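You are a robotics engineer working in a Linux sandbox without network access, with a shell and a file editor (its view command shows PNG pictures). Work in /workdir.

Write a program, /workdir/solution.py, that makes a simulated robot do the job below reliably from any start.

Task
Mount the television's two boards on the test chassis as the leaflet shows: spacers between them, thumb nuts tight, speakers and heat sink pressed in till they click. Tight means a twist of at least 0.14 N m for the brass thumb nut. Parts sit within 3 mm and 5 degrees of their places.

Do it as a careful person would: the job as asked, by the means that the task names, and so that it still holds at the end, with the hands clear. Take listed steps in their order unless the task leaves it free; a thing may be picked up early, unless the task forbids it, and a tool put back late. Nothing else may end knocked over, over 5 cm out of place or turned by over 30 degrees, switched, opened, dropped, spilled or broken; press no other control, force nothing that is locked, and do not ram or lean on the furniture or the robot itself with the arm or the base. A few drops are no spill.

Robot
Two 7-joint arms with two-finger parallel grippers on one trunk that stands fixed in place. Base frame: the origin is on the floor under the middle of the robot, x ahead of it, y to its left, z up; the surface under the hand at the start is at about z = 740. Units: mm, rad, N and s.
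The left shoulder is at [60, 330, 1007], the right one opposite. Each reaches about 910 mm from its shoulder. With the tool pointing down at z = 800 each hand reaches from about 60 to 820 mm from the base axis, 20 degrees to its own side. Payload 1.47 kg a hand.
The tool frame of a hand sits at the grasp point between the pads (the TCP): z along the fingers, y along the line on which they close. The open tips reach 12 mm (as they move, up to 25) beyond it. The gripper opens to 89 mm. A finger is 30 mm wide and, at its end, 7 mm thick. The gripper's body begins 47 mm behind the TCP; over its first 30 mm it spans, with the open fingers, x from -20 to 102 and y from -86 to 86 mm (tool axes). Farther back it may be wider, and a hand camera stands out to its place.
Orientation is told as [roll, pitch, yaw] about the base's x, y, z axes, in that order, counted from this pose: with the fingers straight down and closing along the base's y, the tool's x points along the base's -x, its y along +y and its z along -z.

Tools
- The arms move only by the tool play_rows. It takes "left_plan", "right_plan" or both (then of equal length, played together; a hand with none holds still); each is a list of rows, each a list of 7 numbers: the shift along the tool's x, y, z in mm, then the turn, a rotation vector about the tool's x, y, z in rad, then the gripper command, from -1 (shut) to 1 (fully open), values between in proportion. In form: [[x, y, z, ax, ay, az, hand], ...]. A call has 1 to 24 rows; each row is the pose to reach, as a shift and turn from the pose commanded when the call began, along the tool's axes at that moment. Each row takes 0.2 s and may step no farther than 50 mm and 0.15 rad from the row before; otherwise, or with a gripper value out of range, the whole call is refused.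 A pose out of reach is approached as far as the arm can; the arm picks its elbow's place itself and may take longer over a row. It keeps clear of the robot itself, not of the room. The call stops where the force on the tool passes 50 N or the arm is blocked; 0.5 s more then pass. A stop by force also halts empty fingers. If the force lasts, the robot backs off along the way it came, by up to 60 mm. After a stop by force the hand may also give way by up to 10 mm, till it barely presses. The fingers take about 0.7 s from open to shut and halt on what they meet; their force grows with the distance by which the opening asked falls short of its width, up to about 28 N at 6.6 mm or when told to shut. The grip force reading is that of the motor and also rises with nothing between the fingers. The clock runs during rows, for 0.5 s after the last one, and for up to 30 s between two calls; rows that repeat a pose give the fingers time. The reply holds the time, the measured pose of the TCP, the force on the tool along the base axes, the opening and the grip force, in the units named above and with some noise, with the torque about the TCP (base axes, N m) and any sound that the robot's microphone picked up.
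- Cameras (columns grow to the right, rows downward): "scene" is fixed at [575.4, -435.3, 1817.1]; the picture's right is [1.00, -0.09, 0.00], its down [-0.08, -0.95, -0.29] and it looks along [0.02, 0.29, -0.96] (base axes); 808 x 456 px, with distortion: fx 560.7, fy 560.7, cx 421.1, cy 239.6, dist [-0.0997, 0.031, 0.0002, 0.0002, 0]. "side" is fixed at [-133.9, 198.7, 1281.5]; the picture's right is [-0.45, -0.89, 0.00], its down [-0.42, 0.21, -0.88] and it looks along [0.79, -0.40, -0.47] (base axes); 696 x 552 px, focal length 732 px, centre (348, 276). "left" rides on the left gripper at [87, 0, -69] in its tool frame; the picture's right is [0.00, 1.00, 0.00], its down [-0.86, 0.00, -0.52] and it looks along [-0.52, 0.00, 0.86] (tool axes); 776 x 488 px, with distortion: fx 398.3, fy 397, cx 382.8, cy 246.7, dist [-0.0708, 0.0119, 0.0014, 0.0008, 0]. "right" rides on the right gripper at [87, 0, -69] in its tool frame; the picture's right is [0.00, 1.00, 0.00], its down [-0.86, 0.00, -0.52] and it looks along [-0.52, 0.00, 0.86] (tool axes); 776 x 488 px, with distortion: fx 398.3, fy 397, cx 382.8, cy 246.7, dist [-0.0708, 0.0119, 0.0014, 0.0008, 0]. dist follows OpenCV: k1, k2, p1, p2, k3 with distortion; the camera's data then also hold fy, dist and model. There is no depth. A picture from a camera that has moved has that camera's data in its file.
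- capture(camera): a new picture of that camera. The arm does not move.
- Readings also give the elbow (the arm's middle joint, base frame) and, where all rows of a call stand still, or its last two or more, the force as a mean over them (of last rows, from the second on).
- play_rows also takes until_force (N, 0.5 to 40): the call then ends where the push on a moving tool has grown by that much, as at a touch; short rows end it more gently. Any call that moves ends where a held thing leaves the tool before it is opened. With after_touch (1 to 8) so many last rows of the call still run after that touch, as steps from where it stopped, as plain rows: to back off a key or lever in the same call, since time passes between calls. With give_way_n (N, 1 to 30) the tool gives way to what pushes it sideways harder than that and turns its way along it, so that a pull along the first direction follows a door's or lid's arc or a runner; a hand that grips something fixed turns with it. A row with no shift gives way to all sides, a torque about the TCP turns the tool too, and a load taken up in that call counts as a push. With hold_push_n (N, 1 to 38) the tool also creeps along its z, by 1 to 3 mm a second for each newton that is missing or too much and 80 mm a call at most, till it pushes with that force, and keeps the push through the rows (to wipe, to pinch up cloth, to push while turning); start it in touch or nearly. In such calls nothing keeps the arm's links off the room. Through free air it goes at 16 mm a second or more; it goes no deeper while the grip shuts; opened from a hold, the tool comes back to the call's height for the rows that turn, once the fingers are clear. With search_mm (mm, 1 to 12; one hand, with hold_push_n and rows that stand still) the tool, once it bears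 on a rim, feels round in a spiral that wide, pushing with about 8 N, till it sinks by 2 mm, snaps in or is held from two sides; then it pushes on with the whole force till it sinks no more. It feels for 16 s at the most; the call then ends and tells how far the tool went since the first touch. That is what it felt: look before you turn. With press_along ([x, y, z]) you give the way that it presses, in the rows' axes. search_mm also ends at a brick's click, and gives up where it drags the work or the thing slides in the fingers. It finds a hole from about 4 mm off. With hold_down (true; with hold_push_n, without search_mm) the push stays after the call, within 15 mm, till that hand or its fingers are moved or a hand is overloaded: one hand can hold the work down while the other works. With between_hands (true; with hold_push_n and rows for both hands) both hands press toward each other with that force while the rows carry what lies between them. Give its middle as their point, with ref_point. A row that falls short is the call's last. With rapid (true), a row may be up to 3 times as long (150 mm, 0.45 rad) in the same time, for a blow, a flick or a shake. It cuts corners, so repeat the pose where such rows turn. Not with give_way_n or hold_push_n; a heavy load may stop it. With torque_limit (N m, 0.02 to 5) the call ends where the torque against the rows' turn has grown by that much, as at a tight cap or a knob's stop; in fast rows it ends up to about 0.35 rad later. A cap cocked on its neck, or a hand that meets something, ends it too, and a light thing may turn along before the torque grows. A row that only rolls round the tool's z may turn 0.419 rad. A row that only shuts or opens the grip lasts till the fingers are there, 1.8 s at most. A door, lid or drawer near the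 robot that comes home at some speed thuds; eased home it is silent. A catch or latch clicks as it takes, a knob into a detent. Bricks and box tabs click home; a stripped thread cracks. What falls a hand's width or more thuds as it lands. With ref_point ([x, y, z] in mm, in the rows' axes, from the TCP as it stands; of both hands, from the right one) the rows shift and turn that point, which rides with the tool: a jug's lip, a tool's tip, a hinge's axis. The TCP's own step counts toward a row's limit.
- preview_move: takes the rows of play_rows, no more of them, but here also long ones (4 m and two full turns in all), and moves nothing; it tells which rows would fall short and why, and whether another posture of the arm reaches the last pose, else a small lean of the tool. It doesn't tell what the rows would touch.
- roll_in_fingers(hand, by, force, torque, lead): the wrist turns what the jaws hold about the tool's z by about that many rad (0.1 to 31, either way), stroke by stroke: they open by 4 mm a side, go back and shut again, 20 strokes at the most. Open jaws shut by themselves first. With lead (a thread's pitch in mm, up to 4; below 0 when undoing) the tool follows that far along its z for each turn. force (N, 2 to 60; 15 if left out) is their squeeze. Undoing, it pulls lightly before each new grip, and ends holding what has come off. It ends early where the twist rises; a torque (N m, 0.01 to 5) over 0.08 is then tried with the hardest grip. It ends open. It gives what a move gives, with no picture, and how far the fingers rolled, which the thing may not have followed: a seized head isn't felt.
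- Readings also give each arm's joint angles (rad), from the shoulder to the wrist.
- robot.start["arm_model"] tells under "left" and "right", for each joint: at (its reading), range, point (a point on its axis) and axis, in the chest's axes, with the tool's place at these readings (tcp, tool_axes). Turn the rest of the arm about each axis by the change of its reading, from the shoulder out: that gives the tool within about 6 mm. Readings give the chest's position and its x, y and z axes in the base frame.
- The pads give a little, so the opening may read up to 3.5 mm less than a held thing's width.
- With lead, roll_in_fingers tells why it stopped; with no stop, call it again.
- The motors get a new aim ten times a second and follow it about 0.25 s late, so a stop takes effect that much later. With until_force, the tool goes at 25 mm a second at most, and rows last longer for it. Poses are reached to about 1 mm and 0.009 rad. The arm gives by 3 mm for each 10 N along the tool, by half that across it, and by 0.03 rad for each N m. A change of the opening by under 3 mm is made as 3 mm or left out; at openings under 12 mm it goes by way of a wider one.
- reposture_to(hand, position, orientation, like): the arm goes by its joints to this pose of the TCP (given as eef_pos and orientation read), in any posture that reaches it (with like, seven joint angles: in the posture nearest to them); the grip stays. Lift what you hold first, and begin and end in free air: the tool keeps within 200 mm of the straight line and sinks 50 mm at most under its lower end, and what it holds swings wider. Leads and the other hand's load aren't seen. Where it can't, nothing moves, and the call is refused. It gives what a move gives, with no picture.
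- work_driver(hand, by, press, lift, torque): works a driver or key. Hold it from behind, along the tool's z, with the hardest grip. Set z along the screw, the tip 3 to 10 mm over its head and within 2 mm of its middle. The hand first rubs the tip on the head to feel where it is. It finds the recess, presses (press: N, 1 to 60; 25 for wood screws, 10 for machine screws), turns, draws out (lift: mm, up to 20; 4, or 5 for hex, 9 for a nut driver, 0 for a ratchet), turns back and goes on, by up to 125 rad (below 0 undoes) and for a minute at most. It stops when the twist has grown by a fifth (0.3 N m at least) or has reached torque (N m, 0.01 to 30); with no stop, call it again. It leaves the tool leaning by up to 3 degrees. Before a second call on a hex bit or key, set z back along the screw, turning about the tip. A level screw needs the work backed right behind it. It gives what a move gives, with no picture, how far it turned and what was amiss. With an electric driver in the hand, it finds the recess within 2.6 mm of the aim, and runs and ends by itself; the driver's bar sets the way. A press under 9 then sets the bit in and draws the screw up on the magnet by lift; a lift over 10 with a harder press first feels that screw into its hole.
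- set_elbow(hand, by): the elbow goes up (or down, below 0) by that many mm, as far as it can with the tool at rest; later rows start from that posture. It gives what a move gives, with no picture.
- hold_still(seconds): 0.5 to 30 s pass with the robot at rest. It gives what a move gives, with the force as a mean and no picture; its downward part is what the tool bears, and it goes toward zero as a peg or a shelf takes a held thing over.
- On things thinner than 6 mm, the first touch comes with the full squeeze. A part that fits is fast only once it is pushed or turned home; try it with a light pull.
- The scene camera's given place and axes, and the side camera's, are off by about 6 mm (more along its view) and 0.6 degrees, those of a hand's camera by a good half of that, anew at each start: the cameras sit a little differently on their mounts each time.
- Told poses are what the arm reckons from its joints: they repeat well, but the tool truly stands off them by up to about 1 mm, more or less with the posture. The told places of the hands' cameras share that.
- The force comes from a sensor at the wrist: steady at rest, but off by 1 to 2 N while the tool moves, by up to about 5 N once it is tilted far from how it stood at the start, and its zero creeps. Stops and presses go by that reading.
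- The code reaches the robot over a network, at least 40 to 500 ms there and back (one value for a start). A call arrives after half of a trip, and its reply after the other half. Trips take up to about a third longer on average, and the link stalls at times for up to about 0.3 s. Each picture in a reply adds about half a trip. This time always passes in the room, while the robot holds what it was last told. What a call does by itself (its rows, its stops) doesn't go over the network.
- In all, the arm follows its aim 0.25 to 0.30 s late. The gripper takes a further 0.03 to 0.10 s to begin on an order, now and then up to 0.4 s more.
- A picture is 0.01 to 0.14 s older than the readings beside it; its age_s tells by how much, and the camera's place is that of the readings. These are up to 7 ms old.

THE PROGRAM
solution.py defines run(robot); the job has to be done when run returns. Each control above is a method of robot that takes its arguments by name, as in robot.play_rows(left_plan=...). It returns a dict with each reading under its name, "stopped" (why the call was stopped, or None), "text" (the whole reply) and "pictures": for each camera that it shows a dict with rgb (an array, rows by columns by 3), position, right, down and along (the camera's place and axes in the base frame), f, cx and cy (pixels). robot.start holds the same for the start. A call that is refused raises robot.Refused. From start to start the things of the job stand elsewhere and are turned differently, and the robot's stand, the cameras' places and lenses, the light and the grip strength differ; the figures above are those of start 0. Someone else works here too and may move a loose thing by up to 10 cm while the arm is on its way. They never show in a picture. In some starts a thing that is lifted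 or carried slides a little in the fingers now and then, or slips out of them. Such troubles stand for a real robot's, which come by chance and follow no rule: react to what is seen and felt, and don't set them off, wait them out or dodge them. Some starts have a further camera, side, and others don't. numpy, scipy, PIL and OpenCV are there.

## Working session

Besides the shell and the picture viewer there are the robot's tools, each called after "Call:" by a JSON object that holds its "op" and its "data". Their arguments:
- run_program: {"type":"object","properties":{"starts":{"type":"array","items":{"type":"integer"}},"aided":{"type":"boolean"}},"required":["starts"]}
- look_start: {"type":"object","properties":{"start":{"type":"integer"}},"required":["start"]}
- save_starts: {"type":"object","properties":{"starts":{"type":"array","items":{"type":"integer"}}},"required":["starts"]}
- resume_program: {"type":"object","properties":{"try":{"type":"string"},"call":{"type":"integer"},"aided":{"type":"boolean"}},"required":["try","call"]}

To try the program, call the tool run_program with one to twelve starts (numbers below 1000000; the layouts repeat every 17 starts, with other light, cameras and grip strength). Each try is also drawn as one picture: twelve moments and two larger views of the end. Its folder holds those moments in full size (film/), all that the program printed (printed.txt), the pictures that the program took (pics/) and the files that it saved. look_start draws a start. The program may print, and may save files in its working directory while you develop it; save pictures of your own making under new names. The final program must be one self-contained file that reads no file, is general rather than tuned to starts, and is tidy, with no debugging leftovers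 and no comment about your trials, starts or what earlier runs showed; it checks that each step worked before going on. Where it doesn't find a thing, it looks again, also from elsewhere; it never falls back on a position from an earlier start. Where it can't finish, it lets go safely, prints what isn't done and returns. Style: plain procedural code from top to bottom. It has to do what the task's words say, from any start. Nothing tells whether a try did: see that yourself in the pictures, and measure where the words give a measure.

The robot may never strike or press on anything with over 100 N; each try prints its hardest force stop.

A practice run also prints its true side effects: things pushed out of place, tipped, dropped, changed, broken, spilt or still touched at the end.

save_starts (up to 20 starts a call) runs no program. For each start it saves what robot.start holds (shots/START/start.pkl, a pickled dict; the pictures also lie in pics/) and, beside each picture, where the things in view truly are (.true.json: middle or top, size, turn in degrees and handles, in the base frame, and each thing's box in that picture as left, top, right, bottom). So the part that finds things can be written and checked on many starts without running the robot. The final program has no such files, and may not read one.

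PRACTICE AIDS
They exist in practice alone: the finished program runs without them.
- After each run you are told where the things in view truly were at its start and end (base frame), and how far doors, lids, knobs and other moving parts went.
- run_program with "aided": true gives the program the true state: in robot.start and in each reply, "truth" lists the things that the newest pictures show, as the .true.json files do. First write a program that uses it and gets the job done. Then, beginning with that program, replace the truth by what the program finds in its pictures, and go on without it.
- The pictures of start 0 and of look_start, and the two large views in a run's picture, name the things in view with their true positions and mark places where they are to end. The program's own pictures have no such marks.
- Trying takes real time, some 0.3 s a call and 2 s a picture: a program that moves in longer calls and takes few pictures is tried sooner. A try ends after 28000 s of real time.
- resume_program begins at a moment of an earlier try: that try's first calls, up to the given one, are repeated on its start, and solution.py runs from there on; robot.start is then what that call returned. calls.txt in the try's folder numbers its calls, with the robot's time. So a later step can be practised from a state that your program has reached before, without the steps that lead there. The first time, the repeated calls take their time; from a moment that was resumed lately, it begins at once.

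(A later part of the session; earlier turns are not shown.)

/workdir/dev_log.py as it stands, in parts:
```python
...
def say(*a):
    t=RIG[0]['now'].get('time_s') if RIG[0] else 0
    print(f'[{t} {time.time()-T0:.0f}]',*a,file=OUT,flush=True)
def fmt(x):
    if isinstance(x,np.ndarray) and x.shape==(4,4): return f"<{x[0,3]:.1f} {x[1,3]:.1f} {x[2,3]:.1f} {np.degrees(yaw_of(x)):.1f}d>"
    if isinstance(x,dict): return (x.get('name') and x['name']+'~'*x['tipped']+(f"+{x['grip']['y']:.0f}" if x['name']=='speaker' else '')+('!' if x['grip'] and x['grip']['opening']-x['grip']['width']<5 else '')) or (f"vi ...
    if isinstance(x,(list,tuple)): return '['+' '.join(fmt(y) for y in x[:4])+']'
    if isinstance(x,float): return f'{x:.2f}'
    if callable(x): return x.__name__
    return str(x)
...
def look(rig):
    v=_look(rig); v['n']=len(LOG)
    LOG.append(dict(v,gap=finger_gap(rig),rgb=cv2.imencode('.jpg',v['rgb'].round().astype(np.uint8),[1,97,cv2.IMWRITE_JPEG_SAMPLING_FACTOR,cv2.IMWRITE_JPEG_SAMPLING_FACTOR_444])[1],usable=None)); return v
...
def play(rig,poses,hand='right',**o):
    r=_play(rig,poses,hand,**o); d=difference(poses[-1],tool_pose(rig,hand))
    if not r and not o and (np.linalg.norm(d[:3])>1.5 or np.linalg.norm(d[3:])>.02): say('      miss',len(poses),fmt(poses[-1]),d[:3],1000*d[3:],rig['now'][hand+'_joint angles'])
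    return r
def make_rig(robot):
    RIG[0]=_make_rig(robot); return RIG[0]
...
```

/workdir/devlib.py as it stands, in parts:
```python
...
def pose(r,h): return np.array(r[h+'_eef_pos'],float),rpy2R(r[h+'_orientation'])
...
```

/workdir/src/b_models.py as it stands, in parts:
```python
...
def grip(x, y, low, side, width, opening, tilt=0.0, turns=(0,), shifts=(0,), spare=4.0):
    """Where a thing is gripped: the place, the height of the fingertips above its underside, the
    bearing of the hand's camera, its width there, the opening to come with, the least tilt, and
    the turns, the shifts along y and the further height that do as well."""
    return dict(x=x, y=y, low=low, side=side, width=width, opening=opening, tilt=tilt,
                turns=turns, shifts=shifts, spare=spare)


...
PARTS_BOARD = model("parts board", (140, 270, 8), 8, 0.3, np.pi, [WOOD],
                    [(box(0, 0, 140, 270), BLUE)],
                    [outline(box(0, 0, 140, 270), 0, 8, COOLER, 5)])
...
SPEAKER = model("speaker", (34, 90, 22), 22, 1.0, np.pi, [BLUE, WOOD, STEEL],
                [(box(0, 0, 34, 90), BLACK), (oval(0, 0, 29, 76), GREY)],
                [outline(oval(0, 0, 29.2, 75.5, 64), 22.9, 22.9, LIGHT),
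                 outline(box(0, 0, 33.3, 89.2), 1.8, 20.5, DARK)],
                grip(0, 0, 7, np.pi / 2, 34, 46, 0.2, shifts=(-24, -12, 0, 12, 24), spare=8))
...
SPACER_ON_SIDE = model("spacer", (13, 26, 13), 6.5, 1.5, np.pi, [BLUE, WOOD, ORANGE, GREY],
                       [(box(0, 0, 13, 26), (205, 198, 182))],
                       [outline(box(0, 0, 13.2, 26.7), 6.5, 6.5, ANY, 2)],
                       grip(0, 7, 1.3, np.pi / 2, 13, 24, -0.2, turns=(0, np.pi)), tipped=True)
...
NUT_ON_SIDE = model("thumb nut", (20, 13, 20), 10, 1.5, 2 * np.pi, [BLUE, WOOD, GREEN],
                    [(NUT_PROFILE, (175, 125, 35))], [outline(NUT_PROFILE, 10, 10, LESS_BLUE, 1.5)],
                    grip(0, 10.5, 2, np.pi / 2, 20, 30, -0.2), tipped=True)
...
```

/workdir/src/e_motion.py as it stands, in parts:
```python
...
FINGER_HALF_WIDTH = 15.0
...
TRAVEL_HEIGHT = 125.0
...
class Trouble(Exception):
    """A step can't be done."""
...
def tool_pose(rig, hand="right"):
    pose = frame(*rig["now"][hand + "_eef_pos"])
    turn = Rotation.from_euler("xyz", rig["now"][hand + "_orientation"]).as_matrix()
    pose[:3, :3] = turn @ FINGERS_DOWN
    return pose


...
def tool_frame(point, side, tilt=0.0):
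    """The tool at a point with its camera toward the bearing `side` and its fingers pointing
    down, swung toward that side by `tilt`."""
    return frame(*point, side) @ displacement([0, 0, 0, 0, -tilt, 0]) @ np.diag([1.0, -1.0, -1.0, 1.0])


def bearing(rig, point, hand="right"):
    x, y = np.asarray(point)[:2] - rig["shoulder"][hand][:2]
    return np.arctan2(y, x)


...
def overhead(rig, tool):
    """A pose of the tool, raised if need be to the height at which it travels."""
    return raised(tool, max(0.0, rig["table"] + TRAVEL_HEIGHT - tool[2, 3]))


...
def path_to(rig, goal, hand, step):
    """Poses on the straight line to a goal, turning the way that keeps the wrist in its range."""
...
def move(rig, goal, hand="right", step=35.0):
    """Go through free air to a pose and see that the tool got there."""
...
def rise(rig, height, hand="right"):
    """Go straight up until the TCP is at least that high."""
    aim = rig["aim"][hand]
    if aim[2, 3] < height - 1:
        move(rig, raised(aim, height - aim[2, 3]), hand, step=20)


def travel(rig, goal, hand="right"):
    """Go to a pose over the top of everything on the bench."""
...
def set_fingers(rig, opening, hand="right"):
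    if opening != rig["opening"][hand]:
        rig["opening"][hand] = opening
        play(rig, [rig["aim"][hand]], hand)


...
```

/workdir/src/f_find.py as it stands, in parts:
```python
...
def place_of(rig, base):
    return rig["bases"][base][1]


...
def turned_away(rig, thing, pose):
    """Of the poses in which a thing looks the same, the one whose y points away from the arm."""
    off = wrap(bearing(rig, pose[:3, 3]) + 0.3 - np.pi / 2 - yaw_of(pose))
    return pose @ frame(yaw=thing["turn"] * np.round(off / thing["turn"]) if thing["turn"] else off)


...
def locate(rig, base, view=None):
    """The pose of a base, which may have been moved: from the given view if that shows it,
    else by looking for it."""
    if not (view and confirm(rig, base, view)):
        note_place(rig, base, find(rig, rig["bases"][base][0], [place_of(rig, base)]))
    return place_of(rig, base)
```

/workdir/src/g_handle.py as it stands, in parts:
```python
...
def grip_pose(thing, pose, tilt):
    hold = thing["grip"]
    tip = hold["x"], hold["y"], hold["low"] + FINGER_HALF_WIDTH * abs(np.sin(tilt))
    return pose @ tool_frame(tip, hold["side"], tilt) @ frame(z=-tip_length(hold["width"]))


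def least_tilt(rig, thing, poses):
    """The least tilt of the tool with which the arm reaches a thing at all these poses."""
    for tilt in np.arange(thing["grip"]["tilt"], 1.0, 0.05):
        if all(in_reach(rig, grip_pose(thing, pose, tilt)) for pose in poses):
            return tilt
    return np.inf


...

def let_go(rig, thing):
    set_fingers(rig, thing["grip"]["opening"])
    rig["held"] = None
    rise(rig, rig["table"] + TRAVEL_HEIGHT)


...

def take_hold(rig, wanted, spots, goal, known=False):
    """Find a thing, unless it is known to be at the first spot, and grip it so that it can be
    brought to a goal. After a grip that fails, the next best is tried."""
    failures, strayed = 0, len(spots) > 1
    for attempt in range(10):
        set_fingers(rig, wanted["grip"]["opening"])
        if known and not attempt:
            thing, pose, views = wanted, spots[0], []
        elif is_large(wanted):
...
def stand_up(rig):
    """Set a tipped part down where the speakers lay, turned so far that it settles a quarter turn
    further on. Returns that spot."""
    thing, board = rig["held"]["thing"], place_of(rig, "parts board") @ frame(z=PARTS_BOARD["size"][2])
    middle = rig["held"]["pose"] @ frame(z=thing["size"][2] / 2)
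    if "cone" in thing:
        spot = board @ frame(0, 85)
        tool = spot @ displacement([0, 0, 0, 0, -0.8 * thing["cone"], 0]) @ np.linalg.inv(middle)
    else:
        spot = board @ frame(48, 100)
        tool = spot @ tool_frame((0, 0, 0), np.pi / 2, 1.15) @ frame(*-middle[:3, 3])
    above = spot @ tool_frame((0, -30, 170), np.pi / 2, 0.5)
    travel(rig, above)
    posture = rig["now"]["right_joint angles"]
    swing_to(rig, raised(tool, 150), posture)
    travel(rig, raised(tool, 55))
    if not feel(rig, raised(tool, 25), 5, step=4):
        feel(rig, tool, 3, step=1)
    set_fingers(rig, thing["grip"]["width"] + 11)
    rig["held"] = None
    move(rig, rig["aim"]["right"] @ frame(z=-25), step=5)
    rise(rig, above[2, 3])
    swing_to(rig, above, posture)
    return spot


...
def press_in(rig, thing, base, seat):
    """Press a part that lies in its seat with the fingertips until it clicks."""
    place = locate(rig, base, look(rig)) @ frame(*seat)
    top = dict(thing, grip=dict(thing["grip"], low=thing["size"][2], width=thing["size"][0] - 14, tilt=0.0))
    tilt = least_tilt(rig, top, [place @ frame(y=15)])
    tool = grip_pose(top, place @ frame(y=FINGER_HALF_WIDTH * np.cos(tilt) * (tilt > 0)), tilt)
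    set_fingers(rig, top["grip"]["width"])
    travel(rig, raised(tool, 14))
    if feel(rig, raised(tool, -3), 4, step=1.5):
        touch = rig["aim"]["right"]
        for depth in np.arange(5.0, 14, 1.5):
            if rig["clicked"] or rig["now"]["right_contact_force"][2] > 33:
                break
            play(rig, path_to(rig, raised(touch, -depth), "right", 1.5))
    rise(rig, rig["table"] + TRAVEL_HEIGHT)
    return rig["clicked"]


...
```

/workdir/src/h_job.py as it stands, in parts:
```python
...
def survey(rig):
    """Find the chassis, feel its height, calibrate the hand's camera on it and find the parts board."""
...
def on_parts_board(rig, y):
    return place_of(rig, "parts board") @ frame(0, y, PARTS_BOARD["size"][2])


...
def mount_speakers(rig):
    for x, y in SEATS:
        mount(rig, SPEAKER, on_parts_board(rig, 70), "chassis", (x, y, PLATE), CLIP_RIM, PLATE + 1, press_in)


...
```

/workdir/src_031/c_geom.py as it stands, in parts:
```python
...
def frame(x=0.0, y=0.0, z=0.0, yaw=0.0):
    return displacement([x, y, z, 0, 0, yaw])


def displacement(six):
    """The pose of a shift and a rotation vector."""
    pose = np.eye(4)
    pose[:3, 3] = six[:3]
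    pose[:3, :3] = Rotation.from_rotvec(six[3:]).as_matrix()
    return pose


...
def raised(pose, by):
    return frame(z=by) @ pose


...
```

```bash
cd /workdir && python3 - <<'E'
def sub(f,a,b,n=1):
    s=open(f).read(); assert s.count(a)>=1,(f,a); s=s.replace(a,b) if n==0 else s.replace(a,b,n); open(f,'w').write(s)
g='src/g_handle.py'
sub(g,'''def take_hold(rig, wanted''','''def touch_top(rig, thing, pose):
    """Set both fingertips on top of a part. Returns whether they touch it."""
    top = dict(thing, grip=grip(0, 0, thing["size"][2], np.pi / 2, thing["size"][0] - 14, None))
    tilt = least_tilt(rig, top, [pose @ frame(y=15)])
    tool = grip_pose(top, pose @ frame(y=FINGER_HALF_WIDTH * np.cos(tilt) * (tilt > 0)), tilt)
    set_fingers(rig, top["grip"]["width"])
    travel(rig, raised(tool, 14))
    return feel(rig, raised(tool, -3), 4, step=1.5)


def draw_aside(rig, thing, pose, by):
    """Draw a part along its x by its top, to make room for a finger beside it."""
    if touch_top(rig, thing, pose):
        play(rig, [raised(rig["aim"]["right"], -1.5)])
        feel(rig, frame(*(by * pose[:3, 0])) @ rig["aim"]["right"], 12)
    rise(rig, rig["table"] + TRAVEL_HEIGHT)


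def take_hold(rig, wanted''')
sub(g,'''        let_go(rig, thing)
    raise Trouble(f"the {wanted['name']} can't be gripped")''','''        let_go(rig, thing)
        if wanted is SPEAKER and failures % 2 == 0:
            draw_aside(rig, thing, pose, 14 if failures % 4 else -14)
    raise Trouble(f"the {wanted['name']} can't be gripped")''')
sub(g,'''    place = locate(rig, base, look(rig)) @ frame(*seat)
    top = dict(thing, grip=dict(thing["grip"], low=thing["size"][2], width=thing["size"][0] - 14, tilt=0.0))
    tilt = least_tilt(rig, top, [place @ frame(y=15)])
    tool = grip_pose(top, place @ frame(y=FINGER_HALF_WIDTH * np.cos(tilt) * (tilt > 0)), tilt)
    set_fingers(rig, top["grip"]["width"])
    travel(rig, raised(tool, 14))
    if feel(rig, raised(tool, -3), 4, step=1.5):
''','''    if touch_top(rig, thing, locate(rig, base, look(rig)) @ frame(*seat)):
''')
sub(g,'''    """Set a tipped part down where the speakers lay, turned so far that it settles a quarter turn
    further on. Returns that spot."""
    thing, board = rig["held"]["thing"], place_of(rig, "parts board") @ frame(z=PARTS_BOARD["size"][2])
    middle = rig["held"]["pose"] @ frame(z=thing["size"][2] / 2)
    if "cone" in thing:
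        spot = board @ frame(0, 85)
''','''    """Set a tipped part down, turned so far that it settles a quarter turn further on: a speaker
    before the chassis, a small part where the speakers lay. Returns that spot."""
    thing = rig["held"]["thing"]
    middle = rig["held"]["pose"] @ frame(z=thing["size"][2] / 2)
    if "cone" in thing:
        spot = place_of(rig, "chassis") @ frame(0, -155)
''')
sub(g,'spot = board @ frame(48, 100)','spot = place_of(rig, "parts board") @ frame(48, 100, PARTS_BOARD["size"][2])')
E
cat > dev_x4.py <<'E'

# ---- speakers only, with forced drops; then empty-hand stand-ups of small parts
def _run(robot):
    global feel
    rig=make_rig(robot); survey(rig)
    rng=np.random.default_rng(int(np.asarray(robot.start['pictures']['right']['rgb']).sum())+SEED)
    mode=['cramp','roll','drop'][MODE(rng)]
    say('MODE',mode)
    try:
        sp=on_parts_board(rig,70)
        take_hold(rig,SPEAKER,[sp],sp)
        held=rig['held']; p=tool_pose(rig)@held['pose']; board=place_of(rig,'parts board')
        x=(np.linalg.inv(board)@p)[0,3]
        move(rig,raised(rig['aim']['right'],45),step=10)
        if mode=='cramp':
            move(rig,frame(*(-np.sign(x)*(2*abs(x)-34-8.5)*board[:3,0]))@rig['aim']['right'],step=10)
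            feel(rig,raised(rig['aim']['right'],-46),4,step=3); set_fingers(rig,37); rig['held']=None; rise(rig,865)
            set_fingers(rig,12); q=p@frame(np.sign(x)*12)
            t=grip_pose(dict(SPEAKER,grip=dict(SPEAKER['grip'],width=12)),q,0.4); travel(rig,t); feel(rig,frame(*(-np.sign(x)*18*board[:3,0]))@t,8); rise(rig,865)
            strayed=[p,sp]
        elif mode=='roll':
            a=overhead(rig,rig['aim']['right']); travel(rig,a); a=frame(*(place_of(rig,'chassis')@frame(-122+rng.uniform(-30,30),rng.uniform(-60,0)))[:2,3]-a[:2,3])@a; travel(rig,a)
            p=frame(*a[:3,3],bearing(rig,a[:3,3])+rng.uniform(-.5,.5))@frame(0,-10,5)@displacement([0,0,0,rng.choice([-1.3,1.3]),0,0])@tool_frame((0,0,0),0,.7)
            play(rig,path_to(rig,p,'right',25)); rig['held']=None; set_fingers(rig,50); play(rig,path_to(rig,a,'right',25))
            strayed=[frame(*a[:2,3],748),sp]
        else:
            a=overhead(rig,rig['aim']['right']); travel(rig,a); a=frame(*(place_of(rig,'chassis')@frame(rng.uniform(-250,-80),rng.uniform(-10,60)))[:2,3]-a[:2,3])@a; travel(rig,a)
            rig['held']=None; set_fingers(rig,50); strayed=[frame(*a[:2,3],748),sp]
        say('INJECT',mode)
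        global bring
        b=bring; first=[1]
        def bring(rig,thing,spots,*a):
            if first: first.pop(); spots[:]=strayed
            return b(rig,thing,spots,*a)
        mount_speakers(rig); print('speakers done',mode)
    except (Trouble,robot.Refused) as e:
        print('TROUBLE',mode,e); rig['held']=None; rise(rig,865)
    for k in range(2):
        p=rig['chassis home']@frame(rng.uniform(-280,80),rng.uniform(-130,50),0,rng.uniform(-3,3))
        thing=[SPACER_ON_SIDE,NUT_ON_SIDE][k]
        p=turned_away(rig,thing,p); tilt=least_tilt(rig,thing,[p])
        try:
            travel(rig,overhead(rig,grip_pose(thing,p,tilt)))
            rig['held']=dict(thing=thing,pose=np.linalg.inv(grip_pose(thing,p,tilt))@p)
            f=feel
            def feel(rig,goal,force,step):
                r=f(rig,raised(goal,8*(step==1)),force,step=step); say('EXP',k,fmt(tool_pose(rig)),rig['now']['right_joint angles']); return r
            stand_up(rig); feel=f
        except (Trouble,robot.Refused) as e:
            print('EXP',k,'TROUBLE',e); rig['held']=None
SEED=0; MODE=lambda rng: int(rng.integers(3))
E
sed -i 's/put_back'"'"'.split/put_back draw_aside'"'"'.split/' dev_log.py; ./build.sh dev_log.py dev_x4.py
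```

```text
built
```

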